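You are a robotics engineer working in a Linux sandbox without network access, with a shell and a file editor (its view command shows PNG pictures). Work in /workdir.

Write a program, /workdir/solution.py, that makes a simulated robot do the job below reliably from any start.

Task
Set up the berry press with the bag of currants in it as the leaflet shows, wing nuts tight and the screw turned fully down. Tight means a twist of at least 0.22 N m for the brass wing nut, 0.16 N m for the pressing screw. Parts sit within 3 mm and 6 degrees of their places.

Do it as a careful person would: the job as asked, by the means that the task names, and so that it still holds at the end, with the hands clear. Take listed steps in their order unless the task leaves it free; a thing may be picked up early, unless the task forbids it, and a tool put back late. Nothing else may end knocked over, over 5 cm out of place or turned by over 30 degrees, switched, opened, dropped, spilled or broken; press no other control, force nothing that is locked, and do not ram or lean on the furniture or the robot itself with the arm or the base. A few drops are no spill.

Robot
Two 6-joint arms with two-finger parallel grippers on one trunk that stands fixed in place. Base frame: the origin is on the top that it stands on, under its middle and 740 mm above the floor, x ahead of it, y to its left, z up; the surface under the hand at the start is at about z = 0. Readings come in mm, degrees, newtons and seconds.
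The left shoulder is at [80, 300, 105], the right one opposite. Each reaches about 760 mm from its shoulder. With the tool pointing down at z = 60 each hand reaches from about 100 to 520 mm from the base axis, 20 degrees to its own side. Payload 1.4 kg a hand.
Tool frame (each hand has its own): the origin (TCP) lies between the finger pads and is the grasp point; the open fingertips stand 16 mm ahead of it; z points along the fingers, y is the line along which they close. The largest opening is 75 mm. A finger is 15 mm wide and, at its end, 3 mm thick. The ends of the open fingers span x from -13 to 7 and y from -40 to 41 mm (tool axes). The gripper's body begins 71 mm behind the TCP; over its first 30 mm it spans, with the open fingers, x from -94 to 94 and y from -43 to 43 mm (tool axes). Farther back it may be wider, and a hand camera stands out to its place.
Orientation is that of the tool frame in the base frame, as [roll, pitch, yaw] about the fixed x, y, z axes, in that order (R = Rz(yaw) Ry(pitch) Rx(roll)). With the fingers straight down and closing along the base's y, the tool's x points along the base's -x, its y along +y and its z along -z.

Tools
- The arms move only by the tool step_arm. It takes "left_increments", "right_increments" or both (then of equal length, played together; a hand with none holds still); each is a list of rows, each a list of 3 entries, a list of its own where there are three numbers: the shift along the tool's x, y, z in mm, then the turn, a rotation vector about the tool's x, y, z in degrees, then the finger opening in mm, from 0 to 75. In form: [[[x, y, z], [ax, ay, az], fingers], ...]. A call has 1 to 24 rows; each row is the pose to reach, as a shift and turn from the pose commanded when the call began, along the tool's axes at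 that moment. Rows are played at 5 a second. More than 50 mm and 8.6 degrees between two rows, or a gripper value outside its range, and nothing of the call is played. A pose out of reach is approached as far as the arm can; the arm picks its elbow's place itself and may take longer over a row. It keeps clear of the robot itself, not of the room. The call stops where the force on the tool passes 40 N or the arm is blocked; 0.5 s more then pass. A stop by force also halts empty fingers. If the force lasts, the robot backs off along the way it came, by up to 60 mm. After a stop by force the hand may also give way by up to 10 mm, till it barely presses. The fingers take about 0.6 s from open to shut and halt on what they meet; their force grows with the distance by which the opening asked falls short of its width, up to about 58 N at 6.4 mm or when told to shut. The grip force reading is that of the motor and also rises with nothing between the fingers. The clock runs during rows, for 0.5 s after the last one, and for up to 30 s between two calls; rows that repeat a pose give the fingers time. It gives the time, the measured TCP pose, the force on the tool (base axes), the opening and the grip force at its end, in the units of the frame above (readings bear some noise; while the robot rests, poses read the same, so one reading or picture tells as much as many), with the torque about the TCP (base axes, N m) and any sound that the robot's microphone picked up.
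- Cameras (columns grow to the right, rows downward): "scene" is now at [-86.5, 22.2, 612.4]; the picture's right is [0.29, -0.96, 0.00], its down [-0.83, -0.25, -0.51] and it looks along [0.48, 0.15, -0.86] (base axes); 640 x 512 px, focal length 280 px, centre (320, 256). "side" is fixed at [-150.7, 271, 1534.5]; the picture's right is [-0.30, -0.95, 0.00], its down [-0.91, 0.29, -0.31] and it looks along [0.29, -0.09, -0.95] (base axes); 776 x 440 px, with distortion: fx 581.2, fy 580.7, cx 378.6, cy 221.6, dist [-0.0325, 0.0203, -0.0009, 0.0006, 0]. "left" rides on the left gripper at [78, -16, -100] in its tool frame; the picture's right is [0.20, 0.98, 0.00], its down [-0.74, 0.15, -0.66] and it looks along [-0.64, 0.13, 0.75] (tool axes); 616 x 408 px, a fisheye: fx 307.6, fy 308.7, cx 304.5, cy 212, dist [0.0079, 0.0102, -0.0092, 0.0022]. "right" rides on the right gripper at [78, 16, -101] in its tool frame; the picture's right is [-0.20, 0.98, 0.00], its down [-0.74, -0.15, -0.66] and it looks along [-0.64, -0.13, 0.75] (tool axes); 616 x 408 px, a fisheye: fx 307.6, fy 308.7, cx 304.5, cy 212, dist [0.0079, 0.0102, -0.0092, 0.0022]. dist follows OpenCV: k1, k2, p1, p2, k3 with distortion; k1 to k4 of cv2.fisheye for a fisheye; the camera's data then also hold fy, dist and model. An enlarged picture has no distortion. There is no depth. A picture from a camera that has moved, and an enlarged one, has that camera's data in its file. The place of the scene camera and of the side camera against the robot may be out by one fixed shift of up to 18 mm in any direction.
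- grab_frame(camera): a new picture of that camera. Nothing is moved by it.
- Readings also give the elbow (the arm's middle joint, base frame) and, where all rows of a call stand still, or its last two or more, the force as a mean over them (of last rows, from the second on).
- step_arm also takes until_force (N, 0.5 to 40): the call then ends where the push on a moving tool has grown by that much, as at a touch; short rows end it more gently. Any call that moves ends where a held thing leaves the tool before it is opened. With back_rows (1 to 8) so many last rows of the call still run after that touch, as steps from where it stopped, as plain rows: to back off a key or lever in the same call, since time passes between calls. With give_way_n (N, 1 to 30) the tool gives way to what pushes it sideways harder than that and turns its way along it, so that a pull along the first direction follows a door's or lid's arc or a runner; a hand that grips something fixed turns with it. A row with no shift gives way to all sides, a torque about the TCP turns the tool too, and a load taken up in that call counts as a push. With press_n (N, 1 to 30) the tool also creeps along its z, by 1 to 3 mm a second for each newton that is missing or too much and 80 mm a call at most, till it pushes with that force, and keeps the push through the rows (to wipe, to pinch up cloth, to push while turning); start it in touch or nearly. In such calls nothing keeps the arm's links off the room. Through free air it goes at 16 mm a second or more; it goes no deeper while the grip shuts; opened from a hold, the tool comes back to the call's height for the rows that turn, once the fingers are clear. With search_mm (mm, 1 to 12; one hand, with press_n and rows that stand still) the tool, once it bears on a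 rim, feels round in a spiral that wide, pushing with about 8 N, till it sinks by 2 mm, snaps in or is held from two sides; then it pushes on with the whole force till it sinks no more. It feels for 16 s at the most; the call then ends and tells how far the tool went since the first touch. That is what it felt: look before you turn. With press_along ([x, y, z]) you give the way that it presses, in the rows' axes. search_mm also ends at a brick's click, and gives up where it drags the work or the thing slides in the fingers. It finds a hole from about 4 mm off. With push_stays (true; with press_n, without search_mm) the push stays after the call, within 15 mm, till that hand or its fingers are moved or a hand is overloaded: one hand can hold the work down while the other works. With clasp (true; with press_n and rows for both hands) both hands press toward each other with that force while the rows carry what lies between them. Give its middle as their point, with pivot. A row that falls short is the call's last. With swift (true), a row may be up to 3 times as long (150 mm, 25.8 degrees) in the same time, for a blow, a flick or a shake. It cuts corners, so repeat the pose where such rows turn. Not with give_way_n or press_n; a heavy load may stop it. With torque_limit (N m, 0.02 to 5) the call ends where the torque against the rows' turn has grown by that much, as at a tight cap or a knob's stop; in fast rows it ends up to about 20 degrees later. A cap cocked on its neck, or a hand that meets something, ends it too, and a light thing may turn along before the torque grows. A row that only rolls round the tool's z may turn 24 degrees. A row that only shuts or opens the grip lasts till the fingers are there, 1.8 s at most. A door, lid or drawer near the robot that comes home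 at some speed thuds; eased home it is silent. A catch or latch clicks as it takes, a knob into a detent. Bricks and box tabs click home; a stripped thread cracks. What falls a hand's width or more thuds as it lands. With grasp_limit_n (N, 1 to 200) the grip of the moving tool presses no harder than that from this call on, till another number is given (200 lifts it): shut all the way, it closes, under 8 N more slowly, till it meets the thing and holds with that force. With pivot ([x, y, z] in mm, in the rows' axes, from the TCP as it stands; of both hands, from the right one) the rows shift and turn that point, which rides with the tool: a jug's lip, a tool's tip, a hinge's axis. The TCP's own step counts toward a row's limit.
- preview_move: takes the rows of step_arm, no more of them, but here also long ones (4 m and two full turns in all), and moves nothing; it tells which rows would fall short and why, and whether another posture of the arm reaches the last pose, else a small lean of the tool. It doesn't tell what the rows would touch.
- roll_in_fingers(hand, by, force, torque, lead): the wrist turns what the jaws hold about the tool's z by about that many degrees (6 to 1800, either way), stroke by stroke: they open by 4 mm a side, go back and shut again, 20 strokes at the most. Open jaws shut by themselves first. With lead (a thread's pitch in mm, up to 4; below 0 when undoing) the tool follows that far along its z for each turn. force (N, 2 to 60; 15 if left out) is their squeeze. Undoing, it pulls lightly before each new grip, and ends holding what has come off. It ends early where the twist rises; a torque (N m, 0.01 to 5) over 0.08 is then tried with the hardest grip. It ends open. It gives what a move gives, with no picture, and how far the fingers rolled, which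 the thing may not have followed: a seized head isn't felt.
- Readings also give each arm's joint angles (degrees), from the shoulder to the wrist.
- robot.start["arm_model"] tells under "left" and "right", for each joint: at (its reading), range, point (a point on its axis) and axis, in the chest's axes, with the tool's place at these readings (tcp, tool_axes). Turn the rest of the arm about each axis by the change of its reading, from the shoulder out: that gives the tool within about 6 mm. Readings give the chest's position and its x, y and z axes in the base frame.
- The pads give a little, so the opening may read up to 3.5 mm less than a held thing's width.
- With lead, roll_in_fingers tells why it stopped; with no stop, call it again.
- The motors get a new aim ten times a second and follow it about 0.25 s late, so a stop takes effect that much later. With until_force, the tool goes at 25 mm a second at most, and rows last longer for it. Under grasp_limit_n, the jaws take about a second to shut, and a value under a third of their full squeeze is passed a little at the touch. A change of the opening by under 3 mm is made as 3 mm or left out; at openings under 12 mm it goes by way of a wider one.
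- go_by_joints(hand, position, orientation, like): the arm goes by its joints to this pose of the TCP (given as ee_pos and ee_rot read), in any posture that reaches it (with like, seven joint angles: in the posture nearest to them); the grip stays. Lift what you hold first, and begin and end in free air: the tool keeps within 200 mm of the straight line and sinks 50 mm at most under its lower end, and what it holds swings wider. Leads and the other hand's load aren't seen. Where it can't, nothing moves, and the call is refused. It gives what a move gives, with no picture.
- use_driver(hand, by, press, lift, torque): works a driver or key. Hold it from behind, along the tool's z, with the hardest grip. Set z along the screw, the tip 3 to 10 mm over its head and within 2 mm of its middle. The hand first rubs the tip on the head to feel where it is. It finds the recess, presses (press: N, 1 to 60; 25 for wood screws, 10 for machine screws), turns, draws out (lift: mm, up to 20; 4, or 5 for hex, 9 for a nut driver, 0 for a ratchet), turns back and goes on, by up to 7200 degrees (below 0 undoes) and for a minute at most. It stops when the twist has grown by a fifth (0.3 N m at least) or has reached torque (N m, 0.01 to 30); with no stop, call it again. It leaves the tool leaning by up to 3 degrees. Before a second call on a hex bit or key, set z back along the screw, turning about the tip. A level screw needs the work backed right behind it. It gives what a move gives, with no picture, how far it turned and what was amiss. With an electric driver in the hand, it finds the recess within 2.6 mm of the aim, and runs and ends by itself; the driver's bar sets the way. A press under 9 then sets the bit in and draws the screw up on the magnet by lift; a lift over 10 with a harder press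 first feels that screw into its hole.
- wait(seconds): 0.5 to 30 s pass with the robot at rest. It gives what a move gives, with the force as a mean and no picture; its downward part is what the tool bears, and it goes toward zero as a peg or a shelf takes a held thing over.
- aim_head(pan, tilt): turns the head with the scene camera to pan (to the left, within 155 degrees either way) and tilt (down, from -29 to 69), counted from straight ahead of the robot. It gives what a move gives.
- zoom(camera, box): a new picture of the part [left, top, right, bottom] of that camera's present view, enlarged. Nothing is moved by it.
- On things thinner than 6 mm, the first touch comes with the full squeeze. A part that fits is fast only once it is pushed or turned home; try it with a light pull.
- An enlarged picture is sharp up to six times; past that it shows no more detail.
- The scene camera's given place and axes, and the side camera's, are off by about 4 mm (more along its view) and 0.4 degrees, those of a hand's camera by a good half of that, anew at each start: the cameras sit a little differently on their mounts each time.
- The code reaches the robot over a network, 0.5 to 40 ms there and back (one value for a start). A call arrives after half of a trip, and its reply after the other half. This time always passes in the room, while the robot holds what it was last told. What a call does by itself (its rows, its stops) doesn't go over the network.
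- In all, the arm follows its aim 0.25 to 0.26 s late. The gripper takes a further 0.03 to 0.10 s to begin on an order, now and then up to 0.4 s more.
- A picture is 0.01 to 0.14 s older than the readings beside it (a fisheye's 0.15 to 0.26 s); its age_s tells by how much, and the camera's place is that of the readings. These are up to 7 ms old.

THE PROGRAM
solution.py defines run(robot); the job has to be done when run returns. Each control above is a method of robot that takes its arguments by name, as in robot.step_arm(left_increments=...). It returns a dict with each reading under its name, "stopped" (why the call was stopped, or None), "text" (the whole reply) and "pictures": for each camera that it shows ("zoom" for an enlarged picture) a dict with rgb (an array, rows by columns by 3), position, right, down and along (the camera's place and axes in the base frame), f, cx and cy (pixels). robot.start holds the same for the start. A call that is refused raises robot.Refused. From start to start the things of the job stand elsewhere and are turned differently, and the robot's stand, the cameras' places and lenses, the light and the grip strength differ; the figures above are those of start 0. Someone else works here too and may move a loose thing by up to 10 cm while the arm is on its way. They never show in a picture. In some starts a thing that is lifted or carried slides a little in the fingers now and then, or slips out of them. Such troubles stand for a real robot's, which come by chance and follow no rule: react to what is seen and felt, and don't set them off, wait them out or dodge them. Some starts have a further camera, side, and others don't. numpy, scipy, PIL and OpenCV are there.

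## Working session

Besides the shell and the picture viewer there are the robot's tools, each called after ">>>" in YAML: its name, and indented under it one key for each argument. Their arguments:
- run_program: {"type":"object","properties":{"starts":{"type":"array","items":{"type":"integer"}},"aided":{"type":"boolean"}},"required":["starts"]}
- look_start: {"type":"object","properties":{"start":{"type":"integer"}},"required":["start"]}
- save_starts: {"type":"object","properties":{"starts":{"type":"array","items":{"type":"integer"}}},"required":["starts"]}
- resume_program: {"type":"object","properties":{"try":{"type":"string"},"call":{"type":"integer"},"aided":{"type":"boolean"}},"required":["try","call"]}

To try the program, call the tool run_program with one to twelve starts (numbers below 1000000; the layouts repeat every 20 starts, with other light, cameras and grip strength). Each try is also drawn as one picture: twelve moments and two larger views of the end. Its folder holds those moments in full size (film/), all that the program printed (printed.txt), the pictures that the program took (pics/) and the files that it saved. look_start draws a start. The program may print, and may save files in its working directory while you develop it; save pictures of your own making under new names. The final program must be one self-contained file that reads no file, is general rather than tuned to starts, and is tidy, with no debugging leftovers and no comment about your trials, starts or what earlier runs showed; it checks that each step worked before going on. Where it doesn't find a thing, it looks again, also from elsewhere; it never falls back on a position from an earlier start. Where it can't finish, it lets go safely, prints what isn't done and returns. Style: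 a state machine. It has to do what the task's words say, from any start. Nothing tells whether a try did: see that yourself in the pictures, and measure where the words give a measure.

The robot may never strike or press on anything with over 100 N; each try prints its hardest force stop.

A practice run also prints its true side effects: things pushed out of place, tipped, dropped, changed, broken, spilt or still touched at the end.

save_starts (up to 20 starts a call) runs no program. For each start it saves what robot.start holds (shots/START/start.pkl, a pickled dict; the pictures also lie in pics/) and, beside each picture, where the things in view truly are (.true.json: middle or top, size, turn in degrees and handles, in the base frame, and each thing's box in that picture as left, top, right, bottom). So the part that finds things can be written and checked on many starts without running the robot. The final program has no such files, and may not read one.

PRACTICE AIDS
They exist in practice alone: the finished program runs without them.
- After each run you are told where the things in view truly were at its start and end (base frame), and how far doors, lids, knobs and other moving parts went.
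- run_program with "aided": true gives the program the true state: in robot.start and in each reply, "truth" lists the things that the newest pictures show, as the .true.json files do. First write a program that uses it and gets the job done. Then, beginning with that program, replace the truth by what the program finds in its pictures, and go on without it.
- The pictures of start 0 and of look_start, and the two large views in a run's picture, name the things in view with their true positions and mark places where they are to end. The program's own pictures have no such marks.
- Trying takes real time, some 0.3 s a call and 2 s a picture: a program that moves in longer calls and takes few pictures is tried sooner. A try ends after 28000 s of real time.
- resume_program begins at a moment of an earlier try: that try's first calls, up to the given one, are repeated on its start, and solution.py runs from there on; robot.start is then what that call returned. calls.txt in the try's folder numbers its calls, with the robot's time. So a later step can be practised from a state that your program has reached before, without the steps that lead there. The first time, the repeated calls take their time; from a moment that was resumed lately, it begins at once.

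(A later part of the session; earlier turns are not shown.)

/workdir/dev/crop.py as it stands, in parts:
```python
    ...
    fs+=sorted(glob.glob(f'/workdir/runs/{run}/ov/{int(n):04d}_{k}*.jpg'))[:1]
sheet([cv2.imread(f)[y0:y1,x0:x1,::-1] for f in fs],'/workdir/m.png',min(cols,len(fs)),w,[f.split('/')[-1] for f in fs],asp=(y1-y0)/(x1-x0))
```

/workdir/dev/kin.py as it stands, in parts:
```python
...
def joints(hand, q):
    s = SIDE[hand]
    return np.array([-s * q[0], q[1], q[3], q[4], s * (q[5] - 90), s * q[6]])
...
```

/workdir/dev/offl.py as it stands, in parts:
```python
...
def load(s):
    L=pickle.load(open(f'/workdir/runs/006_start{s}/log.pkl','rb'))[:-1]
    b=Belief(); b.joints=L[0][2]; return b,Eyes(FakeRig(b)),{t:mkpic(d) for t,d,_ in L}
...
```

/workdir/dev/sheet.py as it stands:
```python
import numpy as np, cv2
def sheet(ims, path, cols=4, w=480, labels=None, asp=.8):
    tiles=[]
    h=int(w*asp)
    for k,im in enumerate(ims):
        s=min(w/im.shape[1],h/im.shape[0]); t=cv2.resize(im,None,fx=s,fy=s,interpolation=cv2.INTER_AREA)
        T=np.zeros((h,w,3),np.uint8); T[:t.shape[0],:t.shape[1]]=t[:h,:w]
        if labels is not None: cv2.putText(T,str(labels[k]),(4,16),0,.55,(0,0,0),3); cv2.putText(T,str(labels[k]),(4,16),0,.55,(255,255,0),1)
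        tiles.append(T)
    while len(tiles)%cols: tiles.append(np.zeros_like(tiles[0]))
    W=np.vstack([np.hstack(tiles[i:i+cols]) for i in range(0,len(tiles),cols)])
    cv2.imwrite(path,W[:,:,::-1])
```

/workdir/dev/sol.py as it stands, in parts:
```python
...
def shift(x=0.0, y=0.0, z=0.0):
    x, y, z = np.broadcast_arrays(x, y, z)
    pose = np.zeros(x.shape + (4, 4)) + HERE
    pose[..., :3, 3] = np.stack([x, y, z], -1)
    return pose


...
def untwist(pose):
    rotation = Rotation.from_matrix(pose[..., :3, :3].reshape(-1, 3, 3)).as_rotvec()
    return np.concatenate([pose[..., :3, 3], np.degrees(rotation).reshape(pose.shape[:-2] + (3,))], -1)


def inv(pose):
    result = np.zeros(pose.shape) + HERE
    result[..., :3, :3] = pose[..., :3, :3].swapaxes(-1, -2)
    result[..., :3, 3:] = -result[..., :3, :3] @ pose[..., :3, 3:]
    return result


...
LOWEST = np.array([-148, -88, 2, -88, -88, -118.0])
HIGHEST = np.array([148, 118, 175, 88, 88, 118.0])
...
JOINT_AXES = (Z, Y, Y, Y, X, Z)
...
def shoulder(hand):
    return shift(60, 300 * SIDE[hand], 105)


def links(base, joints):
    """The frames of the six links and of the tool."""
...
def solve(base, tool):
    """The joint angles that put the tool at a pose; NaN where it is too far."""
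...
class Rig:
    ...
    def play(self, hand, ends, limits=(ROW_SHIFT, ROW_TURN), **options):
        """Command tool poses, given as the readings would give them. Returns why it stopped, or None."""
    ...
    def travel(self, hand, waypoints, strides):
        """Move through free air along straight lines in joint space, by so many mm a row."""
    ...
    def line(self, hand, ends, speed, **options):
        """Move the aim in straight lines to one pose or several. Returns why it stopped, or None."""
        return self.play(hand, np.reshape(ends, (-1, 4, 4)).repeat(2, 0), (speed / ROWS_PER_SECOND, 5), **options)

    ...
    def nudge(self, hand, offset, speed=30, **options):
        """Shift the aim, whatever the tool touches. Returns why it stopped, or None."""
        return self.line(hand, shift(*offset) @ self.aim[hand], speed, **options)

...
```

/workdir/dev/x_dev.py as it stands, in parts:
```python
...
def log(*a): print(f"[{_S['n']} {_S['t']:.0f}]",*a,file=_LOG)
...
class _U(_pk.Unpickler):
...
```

```bash
cd /workdir/dev; cat build.py; head -30 x_exp.py; cat cfg.json; cat offl.py
```

```text
import glob,sys
src=''.join(open(f).read() for f in sorted(glob.glob('/workdir/dev/src/*.py')))
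open('/workdir/dev/sol.py','w').write(src)
if len(sys.argv)>1:
    extra=''.join('\n'+open('/workdir/dev/'+f).read() for f in sys.argv[1:] if f!='final')
    open('/workdir/solution.py','w').write(src+extra)
SCREW_TWIST=1.5; NUT_TWIST=1.4
def _once(name):
    f0=getattr(Job,name)
    def f(s):
        f0(s); raise RuntimeError('end of experiment')
    setattr(Job,name,f)
_once('tighten_screw'); _once('tighten_nut')
{"draw": 1, "stop": 99, "states": ["survey", "calibrate", "sweep", "plan", "approach", "grasp", "carry", "fit", "release", "hunt", "search", "check", "prepare_nut", "wind", "tighten_nut", "prepare_screw", "stir", "tighten_screw", "leave", "recover", "set_aside", "give_up", "finish"]}from sol import *
import sol,pickle,time,json,glob
from sheet import sheet
np.set_printoptions(precision=2,suppress=True,linewidth=170)
def truth(s):
    th={}
    for f in glob.glob(f'/workdir/shots/{s%20}/pics/*.true.json'):
        for t in json.load(open(f))['things']: th[(t['name'],tuple(t['centre']))]=t
    out={}
    for t in th.values():
        n=t['name']; k=[k for k in('holder','grid','half','pin','bag','disc','yoke','nut','screw','leaflet','basin') if k in n][0]
        c=t['centre']; T=shift(c[0],c[1])@turn(Z,t['yaw'])
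        if k in('grid','yoke'): T=T@turn(Z,90)
        if k=='half': T=T@turn(Z,180)@shift(-26.5)
        if k=='pin': T=T@shift(z=6)
        if k=='screw': T=T@KINDS['screw'].rests[0]@shift(z=-43) if t['tilt']>45 else T@shift(z=6)
        if k=='screw' and t['tilt']>45: T[2,3]=6.6
        if k=='leaflet': T=T@turn(Z,90)@shift(-96)
        if k in('half','pin','nut'): k+=' 2' if k+' 1' in out else ' 1'
        out[k]=T
    return out
class FakeRig:
    def __init__(s,b): s.belief=b; s.gap={h:75 for h in SIDE}
def mkpic(d):
    p=Picture.__new__(Picture); p.__dict__.update(d); p.camera='scene'; return p
def draw(eyes,pic,names=None,scale=1):
    b=eyes.belief; im=cv2.resize(pic.rgb,None,fx=scale,fy=scale,interpolation=cv2.INTER_CUBIC).copy()
    for n in names or b.places:
        T=inv(b.eye(pic))@b.pose(n); f=Fit(pic,kind_of(n).shape,T,np.zeros((6,6)),eyes.cover(pic,n))
        for u,v in ((f.trace(T)[1]+.5)*scale-.5).round().astype(int): im[v,u]=(0,255,255)
    return im
def load(s):
    L=pickle.load(open(f'/workdir/runs/006_start{s}/log.pkl','rb'))[:-1]
    b=Belief(); b.joints=L[0][2]; return b,Eyes(FakeRig(b)),{t:mkpic(d) for t,d,_ in L}
STARTS=[0,1,2,3,4,6,7,8,10,13,15,17]
import os
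class _U(pickle.Unpickler):
    def persistent_load(s,i): return None if i=='robot' else getattr(sol,i[2:])
def state(run,n=None):
    fs=sorted(glob.glob(f'/workdir/runs/{run}/st/*.pkl')); fs=[f for f in fs if n is None or int(os.path.basename(f)[:4])<=n]
    return _U(open(fs[-1],'rb')).load()
def picture(run,n):
    f=glob.glob(f'/workdir/runs/{run}/pics/{n:03d}_*.json')[0]; d=json.load(open(f)); d['rgb']=cv2.imread(f[:-4]+'png')[:,:,::-1].copy()
    c=f[:-5].split('_')[-1]; return Picture('scene' if c=='zoom' else c,d)
```

```bash
cd /workdir/dev; cp -r src src_bak3; cat > x_fric.py <<'E'
def friction(job):
    rig=job.rig; hand=job.hand; rec=[]; rnd=np.random.default_rng(1)
    rig.nudge(hand,(0,0,35))
    q0=solve(shoulder(hand),rig.aim[hand]); q=q0.copy()
    def do(qs,tag,**o):
        rig.play(hand,links(shoulder(hand),np.array(qs))[-1],**o); r=rig.reply
        rec.append(dict(tag=tag,aim=rig.aim[hand].copy(),read=rig.read[hand].copy(),F=r[hand+'_ft_force'],M=r[hand+'_moment'],q=r[hand+'_joint angles'],text=r['text'],hand=hand))
    for k in range(50):
        q=q0+0.7*(q-q0)+rnd.normal(size=6)*np.array([.6,.6,.8,1,1,1])*rnd.choice([.3,1,1.5])
        do([q]*int(rnd.choice([2,2,4])),'rnd')
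    for s in (1,-1,1):
        for k in range(10):
            q=q+s*0.25*np.array([1,-1,1,-1,1,1]); do([q]*2,'ramp')
    for k in range(3): do([q]*3,'rest')
    _pk.dump(rec,open('rec.pkl','wb'))
E
python3 build.py x_dev.py x_fric.py; ./cf call=189 state=friction
```

```text
(no output)
```

>>> resume_program:
  try: "030_start33"
  call: 189

```text
start 33: the program ran to its end; ended at 367 s after 84 calls; force stops 0; side effects: berry pin is still touched; picture: runs/031_start33/film.png
truly, at the start (base frame, mm): wooden drain grid middle [295.0, 347.0, 8.0], turned 167.0 degrees; stave basket half middle [314.0, 146.0, 45.0], turned -1.0 degrees; stave basket half middle [153.0, 85.0, 45.0], turned -5.0 degrees; brass-headed pin middle [158.0, -398.0, 47.0], turned -56.0 degrees; brass-headed pin middle [190.0, -445.0, 47.0], turned -56.0 degrees; tied bag of currants middle [439.0, 149.0, 37.0], turned -64.0 degrees; green pressing disc middle [485.0, -26.0, 14.0], turned -152.0 degrees; green yoke middle [534.0, -357.0, 9.0], turned -76.0 degrees; brass wing nut middle [253.0, -187.0, 11.0], turned -157.0 degrees; brass wing nut middle [448.0, -268.0, 11.0], turned 117.0 degrees; pressing screw middle [401.0, -528.0, 10.0], turned -158.0 degrees; pin holder middle [205.0, -400.0, 20.0], turned -56.0 degrees; must basin middle [690.0, 430.0, 43.0], turned -90.0 degrees; berry press leaflet middle [701.0, -14.0, 133.0], turned -93.0 degrees
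truly, at the end (base frame, mm): wooden drain grid middle [351.0, -50.0, 38.0], turned 90.0 degrees; stave basket half middle [352.0, -77.0, 81.0], turned 90.0 degrees; stave basket half middle [352.0, -24.0, 81.0], turned -90.0 degrees; brass-headed pin middle [411.0, -22.0, 223.0], turned 34.0 degrees; brass-headed pin middle [280.0, -50.0, 94.0], turned 46.0 degrees; tied bag of currants middle [439.0, 149.0, 37.0], turned -64.0 degrees; green pressing disc middle [485.0, -26.0, 14.0], turned -152.0 degrees; green yoke middle [534.0, -357.0, 9.0], turned -76.0 degrees; brass wing nut middle [253.0, -187.0, 11.0], turned -157.0 degrees; brass wing nut middle [448.0, -268.0, 11.0], turned 117.0 degrees; pressing screw middle [401.0, -528.0, 10.0], turned -158.0 degrees; berry press leaflet middle [701.0, -14.0, 133.0], turned -93.0 degrees
done 4 {} {} sim 366 wall 98 calls 273 rss 85
```

```bash
cd /workdir/dev; cat > f1.py <<'E'
from offl import *
import sys
rec=pickle.load(open(f'/workdir/runs/{sys.argv[1]}/rec.pkl','rb')); hand=rec[0]['hand']; B=shoulder(hand)
print(rec[0]['text'][:900])
qa=np.array([solve(B,r['aim']) for r in rec]); qr=np.array([solve(B,r['read']) for r in rec]); print(qr[0],rec[0]['q'])
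def tau(r,q):
    fr=links(B,q); p=fr[-1][:3,3]
    return np.array([fr[j][:3,JOINT_AXES[j]]@(np.array(r['M'])+np.cross((p-fr[j][:3,3])/1000,r['F'])) for j in range(6)])
T=np.array([tau(r,q) for r,q in zip(rec,qr)]); e=qa-qr; d=np.diff(qr,axis=0,prepend=qr[:1])
pickle.dump((qa,qr,T),open('/tmp/f1.pkl','wb'))
im=np.full((3*300,6*260,3),255,np.uint8)
def plot(r,c,x,y,sx,sy,col=(0,0,0)):
    cv2.line(im,(c*260,r*300+150),(c*260+255,r*300+150),(200,200,200)); cv2.line(im,(c*260+130,r*300),(c*260+130,r*300+295),(200,200,200))
    for k,(a,b) in enumerate(zip(x,y)): cv2.circle(im,(int(c*260+130+a/sx*120),int(r*300+150-b/sy*140)),2,col if k<50 else (0,0,255),-1)
    cv2.putText(im,f'{sx:.1f},{sy:.2f}',(c*260+5,r*300+15),0,.45,(255,0,0))
for j in range(6):
    plot(0,j,d[:,j],e[:,j]-e[:,j].mean(),2,1.5); plot(1,j,e[:,j]-e[:,j].mean(),T[:,j],1.5,abs(T[:,j]).max()); plot(2,j,qa[50:,j]-qa[50:,j].mean(),qr[50:,j]-qr[50:,j].mean(),1.5,1.5)
    print(j,'e mean %.2f sd %.2f'%(e[:,j].mean(),e[:,j].std()),'tau sd %.2f'%T[:,j].std(),'corr %.2f'%np.corrcoef(e[:,j],T[:,j])[0,1])
cv2.imwrite('/workdir/m.png',im)
E
python3 f1.py 031_start33
```

```text
time: 281.2
left_ee_pos: [-218.5, 690.7, 175.1]
left_ee_rot: [179.9, 39.9, -54.7]
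left_ft_force: [0.4, -0.4, 0.2]
left_mean force: [0.03, -0.33, 0.0]
left_moment: [-0.02, 0.0, 0.03]
left_finger_gap: 22.3
left_grasp_force: 0.0
left_joint angles: [-125.5, 19.8, 0.0, 76.1, 44.2, 90.0, -0.1]
left_elbow: [-3.1, 389.0, 353.0]
right_ee_pos: [419.6, -35.2, 258.2]
right_ee_rot: [173.6, 33.8, 174.4]
right_ft_force: [4.4, 2.5, 2.2]
right_mean force: [2.1, 1.63, 0.39]
right_moment: [0.17, -0.18, 0.01]
right_finger_gap: 13.4
right_grasp_force: 57.0
right_joint angles: [39.8, 31.3, 0.0, 35.0, 84.2, 108.3, 38.5]
right_elbow: [181.0, -200.0, 331.1]
right joints allow a turn about the tool's z of: [80.0, -10.0]
chest position: [0.1, 0.0, 105.0]
chest axes: [[1.0, 0.0, 0.0], [0.0, 1.0, 0.0], [0.0, 0.0, 1.0]]
head pan, tilt: [-7.0, 53.1]
[ 39.75  31.38  34.76  84.34 -18.36 -38.53] [39.8, 31.3, 0.0, 35.0, 84.2, 108.3, 38.5]
0 e mean 0.13 sd 0.10 tau sd 0.33 corr -0.09
1 e mean -0.00 sd 0.80 tau sd 0.81 corr -0.13
2 e mean -0.26 sd 1.59 tau sd 1.32 corr 0.21
3 e mean -0.77 sd 1.30 tau sd 1.34 corr 0.01
4 e mean -0.20 sd 0.33 tau sd 0.10 corr -0.39
5 e mean -0.17 sd 0.39 tau sd 0.16 corr 0.05
```

View /workdir/m.png

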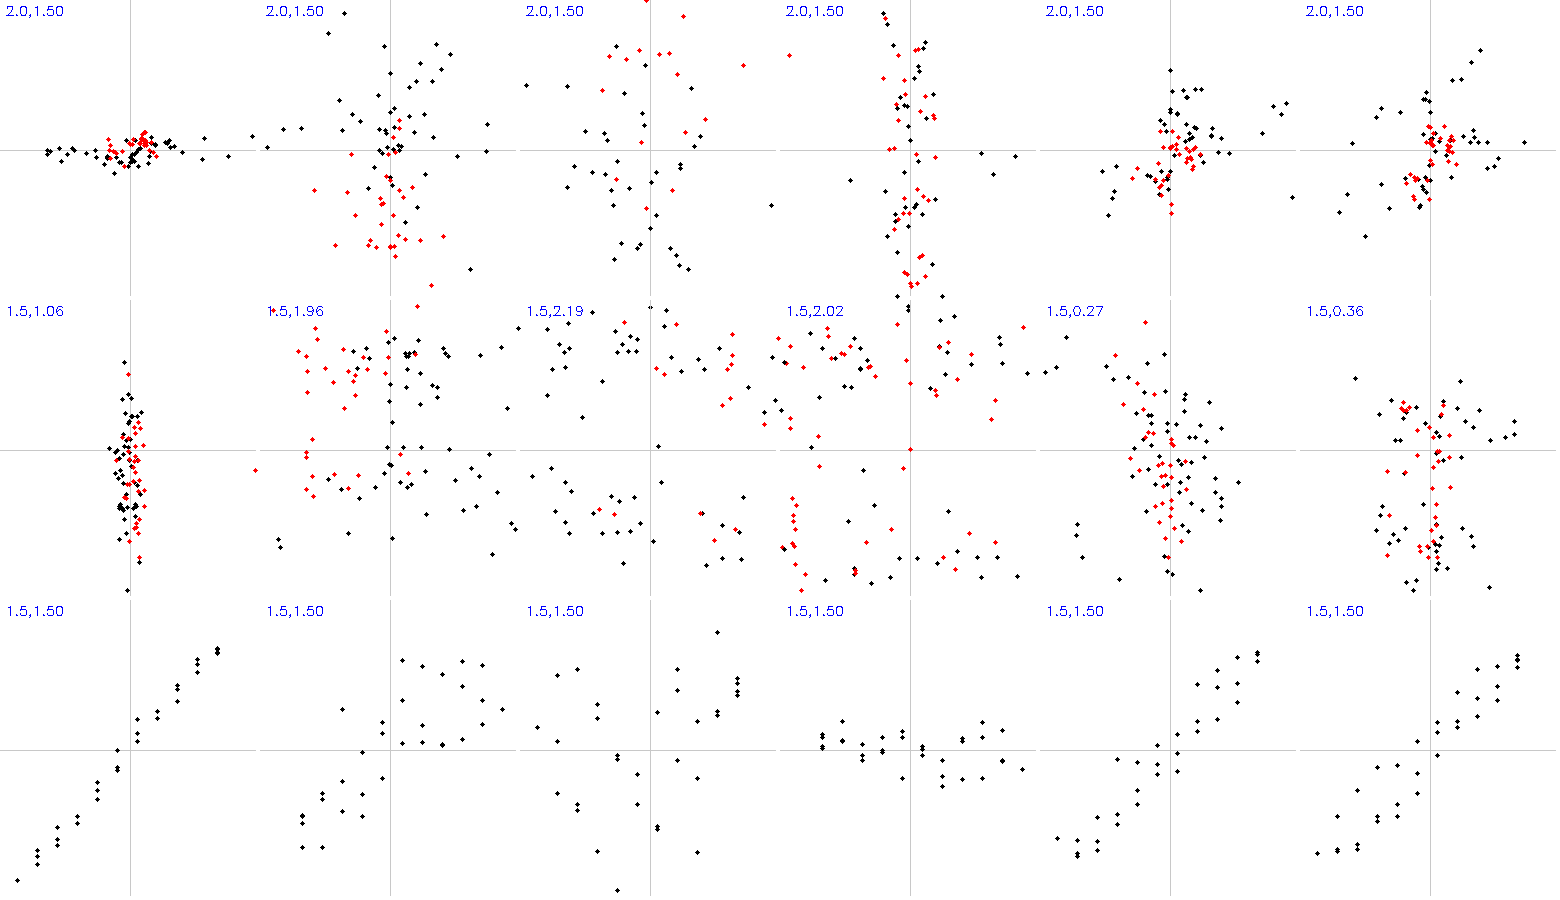

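```bash
cd /workdir/dev; cat > f2.py <<'E'
from offl import *
import sys
rec=pickle.load(open(f'/workdir/runs/{sys.argv[1]}/rec.pkl','rb')); hand=rec[0]['hand']; B=shoulder(hand)
qa,qr,T=pickle.load(open('/tmp/f1.pkl','rb'))
np.set_printoptions(precision=1,suppress=True,linewidth=200)
A=np.array([r['aim'] for r in rec]); R=np.array([r['read'] for r in rec])
for k in list(range(1,22))+list(range(50,83)):
    print(k,'da',A[k,:3,3]-A[k-1,:3,3],'e',R[k,:3,3]-A[k,:3,3],untwist(inv(A[k])@R[k])[3:],'qa',qa[k,1:4],'qr',qr[k,1:4],'T',T[k,1:4])
E
python3 f2.py 031_start33 | tr -s ' '
```

```text
1 da [-2.6 3.6 -2.7] e [-2.5 -4.2 -1.8] [0.9 0.4 0. ] qa [32.4 33. 83.8] qr [31.7 34.3 84.1] T [1.4 1.6 1.1]
2 da [ 1.9 -2.3 0.5] e [-2.1 -1.7 -1.3] [0.4 0.4 0.2] qa [32.4 32.9 83.8] qr [32. 33.6 84.1] T [1.5 1.9 1.4]
3 da [19.2 1.9 -6.1] e [-14.2 -11.2 -9.9] [ 2.6 3.5 -1.2] qa [33.4 34.1 79.8] qr [32.5 36.3 83.1] T [-0.9 -1.6 -1.7]
4 da [-3. -1.6 -9.2] e [-14.3 -11.6 -7.9] [ 2.4 3.1 -0.6] qa [33.2 36.2 79.4] qr [31.8 39.1 82.2] T [0.6 1. 0.9]
5 da [-5.3 0.2 8.3] e [-12.1 -12. -6.8] [ 2.6 2.7 -1.1] qa [32.8 34.8 80.9] qr [31.7 37. 83.7] T [-0.4 -0.7 -0.7]
6 da [-4.5 -2.1 7.7] e [-5.4 -5.5 -2.5] [ 1.5 1.2 -0.5] qa [32. 34.1 81.9] qr [32.3 33.5 84.2] T [1.3 1.6 1.3]
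7 da [-2.8 -0.3 1. ] e [-3.4 -4. -1.5] [ 1. 0.7 -0. ] qa [32.1 33.5 82.8] qr [32.1 33.4 84.2] T [0.7 1.2 1.2]
8 da [-1.4 1.1 2.2] e [-2.6 -4. -3.8] [ 1.4 0.7 -0.2] qa [32.1 33. 83.1] qr [32. 33.5 84.1] T [-0.2 -1.3 -1.8]
9 da [ 2. -2.7 0.5] e [-0.3 -1.2 -0.2] [ 0.3 -0. 0.2] qa [32.2 32.3 83.7] qr [32.2 32.4 83.9] T [1.6 2.2 1.9]
10 da [-7.3 2.9 2.8] e [ 0.8 -0.4 0. ] [ 0.1 -0.2 1. ] qa [32. 31.8 84.6] qr [31.7 32.4 84.2] T [1.4 1.6 1.2]
11 da [ 3.4 -9.4 0.4] e [-0.4 -2.1 -3.8] [ 0.5 0.1 -0.2] qa [31.9 31.5 85.6] qr [30.7 34.6 84.2] T [-0.1 -1. -1.6]
12 da [-3. 9.7 -2.3] e [-0.2 -1.3 -0.3] [ 0.3 -0.3 0.8] qa [32.6 31.1 85.1] qr [31.4 33.3 84.1] T [1.3 1.6 1.2]
13 da [ 0.7 -11.3 0.5] e [-3.4 -2.9 -4.8] [0.4 0.7 0.4] qa [32.3 31.3 86.4] qr [30.1 36.2 84.5] T [-0.6 -1.5 -1.9]
14 da [ 1.3 0.2 -0.9] e [-2.1 -2.9 -2. ] [ 0.5 -0.1 0.5] qa [32.3 31.6 85.9] qr [30.3 35.5 84.3] T [1.1 1.5 1.2]
15 da [-2.1 -2.9 -2. ] e [0. 0. 0.] [0. 0. 0.] qa [30.3 35.5 84.3] qr [30.3 35.5 84.3] T [0.9 1.4 1.2]
16 da [-1.4 2.1 5. ] e [ 0.7 -1.1 -3.2] [-0.2 -0. -0.1] qa [32.1 30.9 86.8] qr [30.4 35. 84.4] T [-0.4 -1.3 -1.8]
17 da [ 3.5 5.9 -0.6] e [ 0.4 -1.4 -2.4] [0.2 0. 0. ] qa [32.4 31.1 85.3] qr [31.4 33.5 83.9] T [-0.3 -0.9 -1.2]
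18 da [10.4 -4.7 1.3] e [-1.3 -1.8 -3.8] [ 0.3 0.7 -0.5] qa [32.8 30.6 84.1] qr [32.1 32.6 83.6] T [ 0. -1.2 -1.8]
19 da [-0.9 2.1 3.6] e [-2. -1.6 -4.6] [ 0.1 1.1 -0.8] qa [32.5 30.5 83.8] qr [32.1 32. 83.7] T [ 0. -1. -1.6]
20 da [ 3.8 0.2 -12.5] e [ 1.4 -0.3 -0.1] [-0.1 -0.2 -0.6] qa [33.7 31.1 83.8] qr [33.7 31.2 83.4] T [1.5 1.9 1.6]
21 da [-6.1 1.5 4.6] e [ 2.1 0.7 -2.8] [-0.4 0.2 -0.6] qa [33.4 30.2 85.1] qr [33.1 31.7 83.8] T [ 0.6 -0.3 -1.1]
50 da [-1.6 1.9 0.9] e [ 2.6 0.8 -0.7] [-0.3 -0. -0. ] qa [30.3 32.9 84.5] qr [30.7 32.5 84.2] T [-0.4 -1. -1.3]
51 da [-1.6 1.9 0.9] e [ 2.8 -0.2 -1.5] [0.1 0.1 0.1] qa [30.1 33.1 84.3] qr [30.8 32.3 84.5] T [-0.3 -1.2 -1.7]
52 da [-1.6 1.9 0.9] e [4.1 0.9 1.6] [-0.4 -0.4 0.3] qa [29.8 33.4 84. ] qr [30.6 31.9 84. ] T [1.1 1.6 1.4]
53 da [-1.7 1.9 0.9] e [4.7 1.9 2.2] [-0.5 -0.5 0.5] qa [29.6 33.6 83.8] qr [30.7 31.4 83.9] T [1.4 1.5 1. ]
54 da [-1.7 1.9 0.9] e [ 1.4 0.2 -1.6] [ 0.1 0.5 -0.1] qa [29.3 33.9 83.5] qr [30.3 32.4 84.4] T [ 0.8 0.3 -0.3]
55 da [-1.7 1.9 0.9] e [2.2 0.5 1.1] [-0.2 -0.1 -0.1] qa [29.1 34.1 83.3] qr [30.1 32.1 84. ] T [1.3 1.4 1. ]
56 da [-1.7 1.9 0.9] e [-0. -1. -1.8] [ 0.3 0.7 -0.2] qa [28.8 34.4 83. ] qr [29.8 32.8 84.3] T [ 0.1 -0.8 -1.3]
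57 da [-1.7 1.9 0.9] e [ 2.2 0.7 -1. ] [ 0. 0.5 -0.1] qa [28.6 34.6 82.8] qr [30.2 31.8 84.2] T [-0.3 -1.2 -1.8]
58 da [-1.7 1.8 0.9] e [-1.7 -2.1 -3.3] [ 0.9 1.1 -0.3] qa [28.3 34.9 82.5] qr [29.3 33.4 84.4] T [ 1.1 0.5 -0.2]
59 da [-1.7 1.8 0.9] e [-2.6 -4. -1.6] [ 0.7 1.2 -0.2] qa [28.1 35.1 82.3] qr [28.8 33.7 84.4] T [0.9 1.4 1.2]
60 da [ 1.7 -1.8 -0.9] e [-3. -2.3 -3.2] [ 0.6 1.5 -0.6] qa [28.3 34.9 82.5] qr [29.3 33.3 84.6] T [-0.4 -1.5 -2. ]
61 da [ 1.7 -1.8 -0.9] e [-2.9 -1.7 -0.5] [ 0.1 1. -0.7] qa [28.6 34.6 82.8] qr [29.1 33.3 84.4] T [1.4 1.7 1.4]
62 da [ 1.7 -1.9 -0.9] e [-3.1 -1.7 -0.7] [-0. 1. -0.6] qa [28.8 34.4 83. ] qr [29.1 33.6 84.3] T [1.1 1.5 1.2]
63 da [ 1.7 -1.9 -0.9] e [-1. 0.7 0.8] [-0.2 0.4 -0.5] qa [29.1 34.1 83.3] qr [30. 32.1 84.5] T [1.7 1.8 1.2]
64 da [ 1.7 -1.9 -0.9] e [-0.8 0.6 0.2] [-0.3 0.4 -0.5] qa [29.3 33.9 83.5] qr [29.9 32.7 84.3] T [0.6 0.4 0. ]
65 da [ 1.7 -1.9 -0.9] e [0.1 0.7 0.7] [-0.5 0.2 -0.3] qa [29.6 33.6 83.8] qr [29.9 32.8 84. ] T [1.3 1.8 1.6]
66 da [ 1.7 -1.9 -0.9] e [-1.6 -1. -1.9] [-0.2 0.9 -0.7] qa [29.8 33.4 84. ] qr [29.9 33.4 84.4] T [1.1 1.2 0.8]
67 da [ 1.6 -1.9 -0.9] e [-2.2 -1.7 -3.4] [ 0.2 1. -0.9] qa [30.1 33.1 84.3] qr [29.9 33.8 84.6] T [-0.1 -1. -1.6]
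68 da [ 1.6 -1.9 -0.9] e [-1.7 -1.1 -3.1] [ 0.1 0.8 -0.8] qa [30.3 32.9 84.5] qr [30.1 33.8 84.5] T [-0.3 -0.9 -1.2]
69 da [ 1.6 -1.9 -0.9] e [0.2 1. 0.2] [-0.7 0.2 -0.3] qa [30.6 32.6 84.8] qr [30.2 33.2 84.1] T [1.3 2. 1.8]
70 da [-1.6 1.9 0.9] e [ 1. 0.1 -0.7] [-0.2 0.1 -0.1] qa [30.3 32.9 84.5] qr [30.3 33. 84.2] T [1.3 1.3 0.7]
71 da [-1.6 1.9 0.9] e [3. 0.9 0.9] [-0.4 -0.3 0.2] qa [30.1 33.1 84.3] qr [30.5 32.4 84. ] T [0.8 0.8 0.4]
72 da [-1.6 1.9 0.9] e [-0.4 -1.8 -0.8] [ 0.1 0.4 -0.1] qa [29.8 33.4 84. ] qr [29.9 33.3 84.4] T [1.7 2. 1.5]
73 da [-1.7 1.9 0.9] e [ 1.2 -0.6 -1. ] [0.2 0.3 0.2] qa [29.6 33.6 83.8] qr [30.1 32.9 84.2] T [1.1 1.3 0.9]
74 da [-1.7 1.9 0.9] e [3.8 1.6 2.2] [-0.3 -0.3 0.4] qa [29.3 33.9 83.5] qr [30.8 31. 84.3] T [2. 2. 1.3]
75 da [-1.7 1.9 0.9] e [-1.4 -2.4 -1.5] [ 0.6 0.7 -0.2] qa [29.1 34.1 83.3] qr [29.5 33.4 84.5] T [1. 1.3 1.1]
76 da [-1.7 1.9 0.9] e [-1.9 -3.2 -3.7] [ 0.8 1.2 -0.4] qa [28.8 34.4 83. ] qr [29.3 33.8 84.5] T [-0.5 -1.4 -1.7]
77 da [-1.7 1.9 0.9] e [-0.3 -1.4 0.6] [ 0.3 0.4 -0. ] qa [28.6 34.6 82.8] qr [29.5 32.6 84.3] T [1.5 1.9 1.5]
78 da [-1.7 1.8 0.9] e [-3.3 -4.4 -3.5] [ 0.9 1.4 -0.4] qa [28.3 34.9 82.5] qr [28.8 34.2 84.4] T [1. 0.7 0.2]
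79 da [-1.7 1.8 0.9] e [-2.1 -3.4 -3.7] [ 0.8 1.4 -0.4] qa [28.1 35.1 82.3] qr [29. 33.7 84.3] T [-0.7 -1.5 -1.8]
80 da [ 0. -0. 0.] e [-2.2 -3.4 -3.8] [ 0.9 1.4 -0.4] qa [28.1 35.1 82.3] qr [29.1 33.6 84.5] T [-0.1 -1.1 -1.6]
81 da [0. 0. 0.] e [-2.2 -3.4 -3.8] [ 0.9 1.4 -0.4] qa [28.1 35.1 82.3] qr [29.1 33.6 84.5] T [-0.6 -1. -1.1]
82 da [ 0. -0. 0.] e [-2.2 -3.5 -3.7] [ 0.9 1.4 -0.4] qa [28.1 35.1 82.3] qr [29.1 33.5 84.5] T [-0. -0.9 -1.4]
```

```bash
cd /workdir/dev; python3 - <<'E'
from offl import *
s=pickle.load(open('/workdir/shots/0/start.pkl','rb'))
for j in s['arm_model']['right']['joints'] if 'joints' in s['arm_model']['right'] else [s['arm_model']['right']]: print(j)
Q=[]
for f in sorted(glob.glob('/workdir/runs/030_*/st/*.pkl')):
    j=offl_U=None
    import offl
    j=offl._U(open(f,'rb')).load()
    if j.hand: Q.append((f.split('/')[-3][4:]+' '+f.split('/')[-1][:-4],j.belief.joints[j.hand],j.name))
q=np.array([x[1] for x in Q]); print(len(q),q.min(0),q.max(0))
for k in np.argsort(-q[:,3])[:25]: print(Q[k])
E
cat > x_fric.py <<'E'
def friction(job):
    rig=job.rig; hand=job.hand; rec=[]; rnd=np.random.default_rng(1)
    rig.nudge(hand,(0,0,35))
    q0=np.array([30,10,65,70,-18,-38.]); rig.travel(hand,[q0],[30])
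    for j in range(6):
        for s in (1,-1):
            for v in np.arange(-10,5,1.):
                q=q0.copy(); q[j]=(HIGHEST[j]+v) if s>0 else LOWEST[j]-v
                if j in(0,1,2): break
                rows=[[r[:3],r[3:],0] for r in untwist(inv(rig.aim[hand])@links(shoulder(hand),np.linspace(q0,q,8)[1:])[-1]).tolist()]
                t=rig.robot._r.preview_move(**{hand+'_increments':rows})['text']
                log(j,q[j],t.replace('\n',' / ')[:250])
    q0=solve(shoulder(hand),rig.aim[hand]); q=q0.copy()
    def do(qs,tag,**o):
        rig.play(hand,links(shoulder(hand),np.array(qs))[-1],**o); r=rig.reply
        rec.append(dict(tag=tag,aim=rig.aim[hand].copy(),read=rig.read[hand].copy(),F=r[hand+'_ft_force'],M=r[hand+'_moment'],q=r[hand+'_joint angles'],text=r['text'],hand=hand))
    for k in range(50):
        q=q0+0.7*(q-q0)+rnd.normal(size=6)*np.array([.6,.6,.8,1,1,1])*rnd.choice([.3,1,1.5])
        do([q]*int(rnd.choice([2,2,4])),'rnd')
    for s in (1,-1,1):
        for k in range(10):
            q=q+s*0.25*np.array([1,1,1,-1,1,1]); do([q]*2,'ramp')
    for k in range(3): do([q]*3,'rest')
    _pk.dump(rec,open('rec.pkl','wb'))
E
python3 build.py x_dev.py x_fric.py
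```

```text
{'at': [0.22, 24.87, 0.0, 72.73, 82.21, 89.73, 0.51], 'range': [[-148.0, 173.0], [-88.0, 118.0], [0.0, 0.0], [2.0, 175.0], [-88.0, 88.0], [2.0, 178.0], [-118.0, 118.0]], 'point': [[60.0, -300.0, -40.9], [80.0, -299.9, 0.0], [80.0, -299.9, 0.0], [191.0, -299.5, 239.5], [441.8, -298.5, 266.6], [481.6, -298.4, 192.7], [442.2, -298.3, 157.3]], 'axis': [[0.0, 0.0, 1.0], [-0.0039, 1.0, 0.0], [0.0, 0.0, 0.0], [-0.0039, 1.0, 0.0], [-0.0039, 1.0, 0.0], [-1.0, -0.0039, -0.0032], [0.0032, 0.0047, -1.0]], 'slides': [False, False, False, False, False, False, False], 'tcp': [398.6, -297.5, 26.1], 'tool_axes': [[-1.0, 0.0049, -0.0032], [0.0049, 1.0, 0.0047], [0.0032, 0.0047, -1.0]]}
805 [-125.55  -45.56   37.73   13.52  -73.89 -109.95] [126.04  49.71 149.95  83.86  74.6   96.51]
('start28 0179_255.30_plan', array([ 36.1 , -40.94, 119.24,  83.86,   4.98, -52.64]), 'half 1')
('start28 0221_311.40_plan', array([ 36.72, -41.06, 119.59,  83.75,   4.76, -53.65]), 'half 1')
('start28 0347_480.00_plan', array([ 36.37, -40.69, 119.64,  83.73,   4.61, -52.88]), 'half 1')
('start28 0263_367.70_plan', array([ 36.05, -40.35, 119.18,  83.66,   4.76, -52.56]), 'half 1')
('start32 0283_362.90_plan', array([ 39.05, -41.45, 118.79,  83.52,   2.59, -55.36]), 'pin 2')
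('start32 0242_309.80_plan', array([ 40.47, -41.49, 118.53,  83.48,   1.94, -57.03]), 'pin 2')
('start28 0305_423.90_plan', array([ 37.27, -40.94, 119.72,  83.47,   4.56, -53.55]), 'half 1')
('start32 0365_469.20_plan', array([ 39.08, -41.35, 119.3 ,  83.01,   2.7 , -55.54]), 'pin 2')
('start32 0324_416.40_plan', array([ 39.62, -41.36, 119.  ,  83.  ,   2.2 , -56.13]), 'pin 2')
('start32 0406_522.20_plan', array([ 38.78, -42.21, 119.93,  82.79,   2.59, -55.34]), 'pin 2')
('start32 0447_575.20_plan', array([ 40.45, -41.65, 119.84,  82.77,   2.3 , -56.96]), 'pin 2')
('start31 0527_727.30_wind', array([ 47.13,   5.44,  84.69,  82.66, -29.18, -69.55]), 'nut 1')
('start30 0398_514.20_wind', array([-31.48,  19.29,  67.84,  82.5 , -29.75, -63.01]), 'nut 1')
('start30 0383_486.20_wind', array([-31.5 ,  19.  ,  67.91,  82.47, -29.51, -63.02]), 'nut 1')
('start30 0393_504.50_wind', array([-31.55,  19.21,  68.04,  82.37, -29.6 , -63.36]), 'nut 1')
('start31 0522_719.00_wind', array([ 47.35,   5.3 ,  84.9 ,  82.25, -29.31, -68.81]), 'nut 1')
('start30 0388_496.20_wind', array([-31.45,  18.91,  68.17,  82.23, -29.8 , -63.14]), 'nut 1')
('start30 0403_522.90_wind', array([-31.3 ,  19.09,  68.36,  82.14, -29.92, -63.41]), 'nut 1')
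('start30 0682_992.40_carry', array([ -9.47,  -1.15, 103.34,  82.14, -31.45, -99.86]), 'screw')
('start31 0532_736.50_wind', array([ 47.25,   5.08,  85.21,  82.07, -28.97, -68.57]), 'nut 1')
('start30 0413_541.10_wind', array([-31.53,  19.05,  68.73,  81.99, -29.79, -63.28]), 'nut 1')
('start31 0373_459.20_wind', array([-33.54,   4.45,  83.95,  81.99, -26.1 , -73.53]), 'nut 2')
('start31 0542_753.90_wind', array([ 47.07,   4.96,  85.53,  81.95, -28.8 , -68.45]), 'nut 1')
('start34 0362_458.80_wind', array([-22.  ,   8.02,  80.43,  81.94, -21.77, -65.91]), 'nut 1')
('start31 0368_449.90_wind', array([-33.37,   4.54,  83.64,  81.91, -26.76, -73.62]), 'nut 2')
```

>>> resume_program:
  try: "030_start33"
  call: 189

```text
start 33: the program ran to its end; ended at 369 s after 175 calls; force stops 0; side effects: berry pin is still touched; picture: runs/032_start33/film.png
truly, at the start (base frame, mm): wooden drain grid middle [295.0, 347.0, 8.0], turned 167.0 degrees; stave basket half middle [314.0, 146.0, 45.0], turned -1.0 degrees; stave basket half middle [153.0, 85.0, 45.0], turned -5.0 degrees; brass-headed pin middle [158.0, -398.0, 47.0], turned -56.0 degrees; brass-headed pin middle [190.0, -445.0, 47.0], turned -56.0 degrees; tied bag of currants middle [439.0, 149.0, 37.0], turned -64.0 degrees; green pressing disc middle [485.0, -26.0, 14.0], turned -152.0 degrees; green yoke middle [534.0, -357.0, 9.0], turned -76.0 degrees; brass wing nut middle [253.0, -187.0, 11.0], turned -157.0 degrees; brass wing nut middle [448.0, -268.0, 11.0], turned 117.0 degrees; pressing screw middle [401.0, -528.0, 10.0], turned -158.0 degrees; pin holder middle [205.0, -400.0, 20.0], turned -56.0 degrees; must basin middle [690.0, 430.0, 43.0], turned -90.0 degrees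; berry press leaflet middle [701.0, -14.0, 133.0], turned -93.0 degrees
truly, at the end (base frame, mm): wooden drain grid middle [351.0, -50.0, 38.0], turned 90.0 degrees; stave basket half middle [352.0, -77.0, 81.0], turned 90.0 degrees; stave basket half middle [352.0, -24.0, 81.0], turned -90.0 degrees; brass-headed pin middle [405.0, -117.0, 195.0], turned 25.0 degrees; brass-headed pin middle [280.0, -50.0, 94.0], turned 46.0 degrees; tied bag of currants middle [439.0, 149.0, 37.0], turned -64.0 degrees; green pressing disc middle [485.0, -26.0, 14.0], turned -152.0 degrees; green yoke middle [534.0, -357.0, 9.0], turned -76.0 degrees; brass wing nut middle [253.0, -187.0, 11.0], turned -157.0 degrees; brass wing nut middle [448.0, -268.0, 11.0], turned 117.0 degrees; pressing screw middle [401.0, -528.0, 10.0], turned -158.0 degrees; berry press leaflet middle [701.0, -14.0, 133.0], turned -93.0 degrees; pin holder middle [205.0, -400.0, 20.0], turned -56.0 degrees
done 4 {} {} sim 370 wall 114 calls 274 rss 85
```

```bash
cd /workdir/dev; grep -E "^\[[0-9 ]*\] [345] " /workdir/runs/032_start33/log.txt | awk '{k=$3" "($4>0); t=$5$6$7$8; if (t!=last[k]) print; last[k]=t}' | cut -c1-260 | head -24; python3 f1.py 032_start33 | tail -6
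```

```text
[191 281] 3 78.0 every row is in reach
[191 281] 3 89.0 right hand would fall short: row 7 (row 7: joint 4 at its end (1 is at the shoulder); short by 4.0 mm and 1.0 degrees; no clear posture reaches the last pose from here; it does with the tool turned by [14.0, -2.0, 6.0] degrees about the base a
[191 281] 3 -78.0 every row is in reach
[191 281] 3 -90.0 right hand would fall short: row 7 (row 7: joint 4 at its end (1 is at the shoulder); short by 6.0 mm and 1.0 degrees; no clear posture reaches the last pose from here; it does with the tool turned by [5.0, 13.0, 6.0] degrees about the base a
[191 281] 4 78.0 every row is in reach
[191 281] 4 90.0 right hand would fall short: row 7 (row 7: joint 5 at its end (1 is at the shoulder); short by 4.0 mm and 2.0 degrees; no clear posture reaches the last pose from here; it does with the tool turned by [10.0, 6.0, 10.0] degrees about the base a
[191 281] 4 -78.0 every row is in reach
[191 281] 4 -90.0 right hand would fall short: row 7 (row 7: joint 5 at its end (1 is at the shoulder); short by 6.0 mm and 3.0 degrees; no clear posture reaches the last pose from here; it does with the tool turned by [11.0, 7.0, 7.0] degrees about the base a
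[191 281] 5 108.0 every row is in reach
[191 281] 5 121.0 right hand would fall short: row 7 (row 7: joint 6 at its end (1 is at the shoulder); short by 2.0 mm and 3.0 degrees; no clear posture reaches the last pose from here; it does with the tool turned by [-11.0, -3.0, -9.0] degrees about the bas
[191 281] 5 -108.0 every row is in reach
[191 281] 5 -121.0 right hand would fall short: row 7 (row 7: joint 6 at its end (1 is at the shoulder); short by 2.0 mm and 3.0 degrees; no clear posture reaches the last pose from here; it does with the tool turned by [9.0, 9.0, 7.0] degrees about the base a
0 e mean 0.02 sd 0.08 tau sd 0.28 corr -0.03
1 e mean -0.11 sd 0.19 tau sd 0.55 corr -0.05
2 e mean 0.58 sd 0.26 tau sd 1.07 corr 0.13
3 e mean -0.82 sd 0.25 tau sd 0.84 corr -0.19
4 e mean 0.30 sd 0.28 tau sd 0.11 corr -0.28
5 e mean -0.10 sd 0.27 tau sd 0.10 corr -0.11
```

View /workdir/m.png

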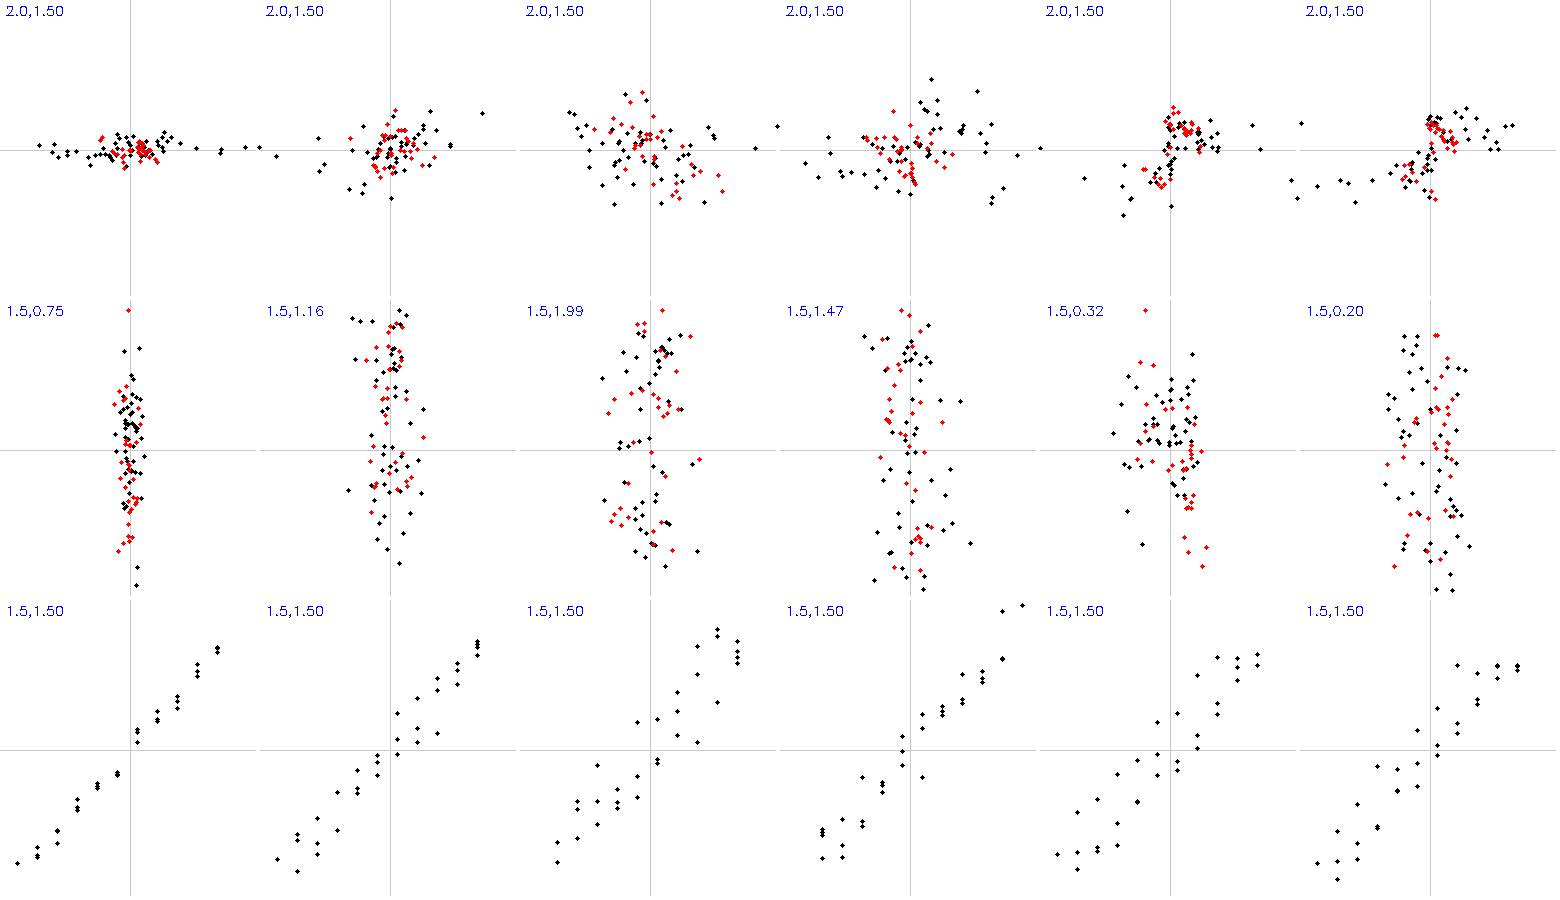

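```bash
cd /workdir/dev; cat > f3.py <<'E'
from offl import *
import sys
rec=pickle.load(open(f'/workdir/runs/{sys.argv[1]}/rec.pkl','rb')); hand=rec[0]['hand']; B=shoulder(hand)
qa,qr,T=pickle.load(open('/tmp/f1.pkl','rb'))
A=np.array([r['aim'] for r in rec]); R=np.array([r['read'] for r in rec])
tip=inv(R[0])@shift(z=-70)@R[0]
e=(R@tip)[:,:3,3]-(A@tip)[:,:3,3]; print('tip sd',e.std(0),'tcp',(R[:,:3,3]-A[:,:3,3]).std(0))
E=qa-qr; print(np.corrcoef(np.c_[E[:,1:4],T[:,1:4]].T))
d=np.diff(qa,axis=0,prepend=qa[:1])
for j in range(6):
    Xm=np.c_[np.ones(len(d)),np.tanh(d[:,j]/.3),d[:,j],np.r_[0,E[:-1,j]-E[:,j].mean()]][1:]
    c,*_=np.linalg.lstsq(Xm,E[1:,j],rcond=None); print(j,c,E[1:,j].std(),(E[1:,j]-Xm@c).std())
np.set_printoptions(precision=1,suppress=True,linewidth=200)
for k in range(50,83): print(k,e[k]-e.mean(0),(E[k]-E.mean(0))[1:5],T[k,1:4])
E
python3 f3.py 032_start33 | tr -s ' '
```

```text
tip sd [0.99 1.1 0.74] tcp [0.86 0.87 0.74]
[[ 1. -0.79 0.35 -0.05 0.12 0.19]
 [-0.79 1. -0.64 0.13 0.13 0.12]
 [ 0.35 -0.64 1. -0.05 -0.15 -0.19]
 [-0.05 0.13 -0.05 1. 0.92 0.83]
 [ 0.12 0.13 -0.15 0.92 1. 0.98]
 [ 0.19 0.12 -0.19 0.83 0.98 1. ]]
0 [ 0.02 0.04 -0. -0.01] 0.08009229936599113 0.07464258035774539
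1 [-0.13 0.17 -0.02 0.25] 0.1900155054467071 0.14328751993284086
2 [ 0.57 0.02 -0. 0.15] 0.2646840008812542 0.26114402494807315
3 [-0.81 0.11 0.07 0.28] 0.24706694025809672 0.1820247566983133
4 [0.26 0.23 0.06 0.26] 0.27680561921341723 0.13568323543110944
5 [-0.13 0.2 0.08 0.29] 0.2659334790889047 0.12510593472588133
50 [ 0.6 -0.1 1.3] [-0.2 0.6 -0.4 0.2] [-0.1 -0.1 -0.1]
51 [ 0.3 -1.4 -0.6] [ 0.1 -0.3 0.1 0.3] [-0.3 -1. -0.8]
52 [-0.9 -1.3 0.6] [ 0.2 -0.1 -0.2 0.5] [0.4 0.8 0.7]
53 [ 0.4 -0.6 0.9] [ 0. 0.2 -0.1 0.2] [1. 2. 1.5]
54 [ 0.6 -0.9 1. ] [-0.1 0.4 -0.3 0.2] [0.4 0.6 0.3]
55 [-0.2 -1. -0.1] [ 0.1 -0.2 0. 0.4] [0.7 0.8 0.4]
56 [ 0.3 -1.2 0.5] [ 0.1 -0.1 -0. 0.3] [0.8 1.8 1.4]
57 [ 0.7 -0.8 1.3] [-0.2 0.5 -0.3 0.2] [0.8 1.6 1.2]
58 [-0.3 -1.1 -1.1] [ 0.2 -0.4 0.1 0.2] [-0. -0.9 -1. ]
59 [ 0.5 -0.5 0.4] [ 0.1 -0.1 0. 0.2] [1. 1.7 1.1]
60 [-0.1 0.7 -1.6] [-0. -0.4 0.3 -0.1] [-0.2 -0.8 -0.8]
61 [ 0.2 0.2 -1.2] [-0. -0.2 0.2 -0.3] [ 0.2 0.1 -0. ]
62 [ 0.4 1.1 -0.2] [-0.2 0.2 0.1 -0.4] [ 0. -0.4 -0.4]
63 [-0.3 1.3 -0.8] [-0.3 0.2 -0.1 -0.2] [0.7 0.6 0.2]
64 [ 0.1 0.5 -1.2] [ 0.1 -0.4 0.4 -0.4] [0.7 0.7 0.3]
65 [ 0. 1.2 -0.1] [-0.2 0.2 -0.1 -0.2] [0.5 0.5 0.2]
66 [ 0.2 1.1 -0.5] [-0.2 0.1 0.1 -0.3] [-0.3 -1. -0.9]
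67 [-0.3 1.2 -0.9] [-0.2 0. 0. -0.3] [-0.3 -1.2 -1.1]
68 [ 0. 1.9 -0.8] [-0.2 0. 0.1 -0.4] [-0.3 -1.3 -1.3]
69 [-0.9 1.8 -0.3] [-0.2 0.3 -0.2 -0.2] [-0.5 -1.4 -1.2]
70 [-0.4 0.7 0.3] [ 0.2 -0.2 0.1 0. ] [1. 1.8 1.2]
71 [-0.3 -0.4 -0.3] [ 0.2 -0.4 0.1 0.2] [-0.3 -1.1 -0.9]
72 [-0.8 -0.8 -1.1] [ 0.2 -0.5 0.1 0.2] [-0.3 -1. -0.9]
73 [ 0.4 -0.7 0.6] [ 0.1 0. -0. 0.2] [-0.1 -0. 0. ]
74 [ 0.1 -0.5 0.4] [-0. 0.1 -0.1 -0. ] [1. 1.4 0.8]
75 [-0.1 -1.2 0.7] [-0. 0.2 -0.3 0.3] [0.9 1.3 0.9]
76 [-0.6 -1.4 0.3] [ 0.3 -0.3 -0. 0.4] [-0.2 -0.5 -0.3]
77 [-0.6 -1.8 0.2] [ 0.4 -0.5 0.1 0.3] [0.1 0.5 0.5]
78 [ 0.7 -0. 1.2] [-0.1 0.3 -0.1 0. ] [0.4 1.1 0.9]
79 [-0.2 -1.1 0.1] [-0. 0. -0.2 0.3] [0.7 0.8 0.4]
80 [-0.1 -1.1 0.2] [-0. 0.1 -0.3 0.3] [0.4 0.7 0.5]
81 [-0.1 -1.1 0.2] [-0. 0.1 -0.3 0.3] [0.5 0.6 0.3]
82 [-0.1 -1. 0.3] [-0.1 0.2 -0.3 0.3] [0.3 0.5 0.3]
```

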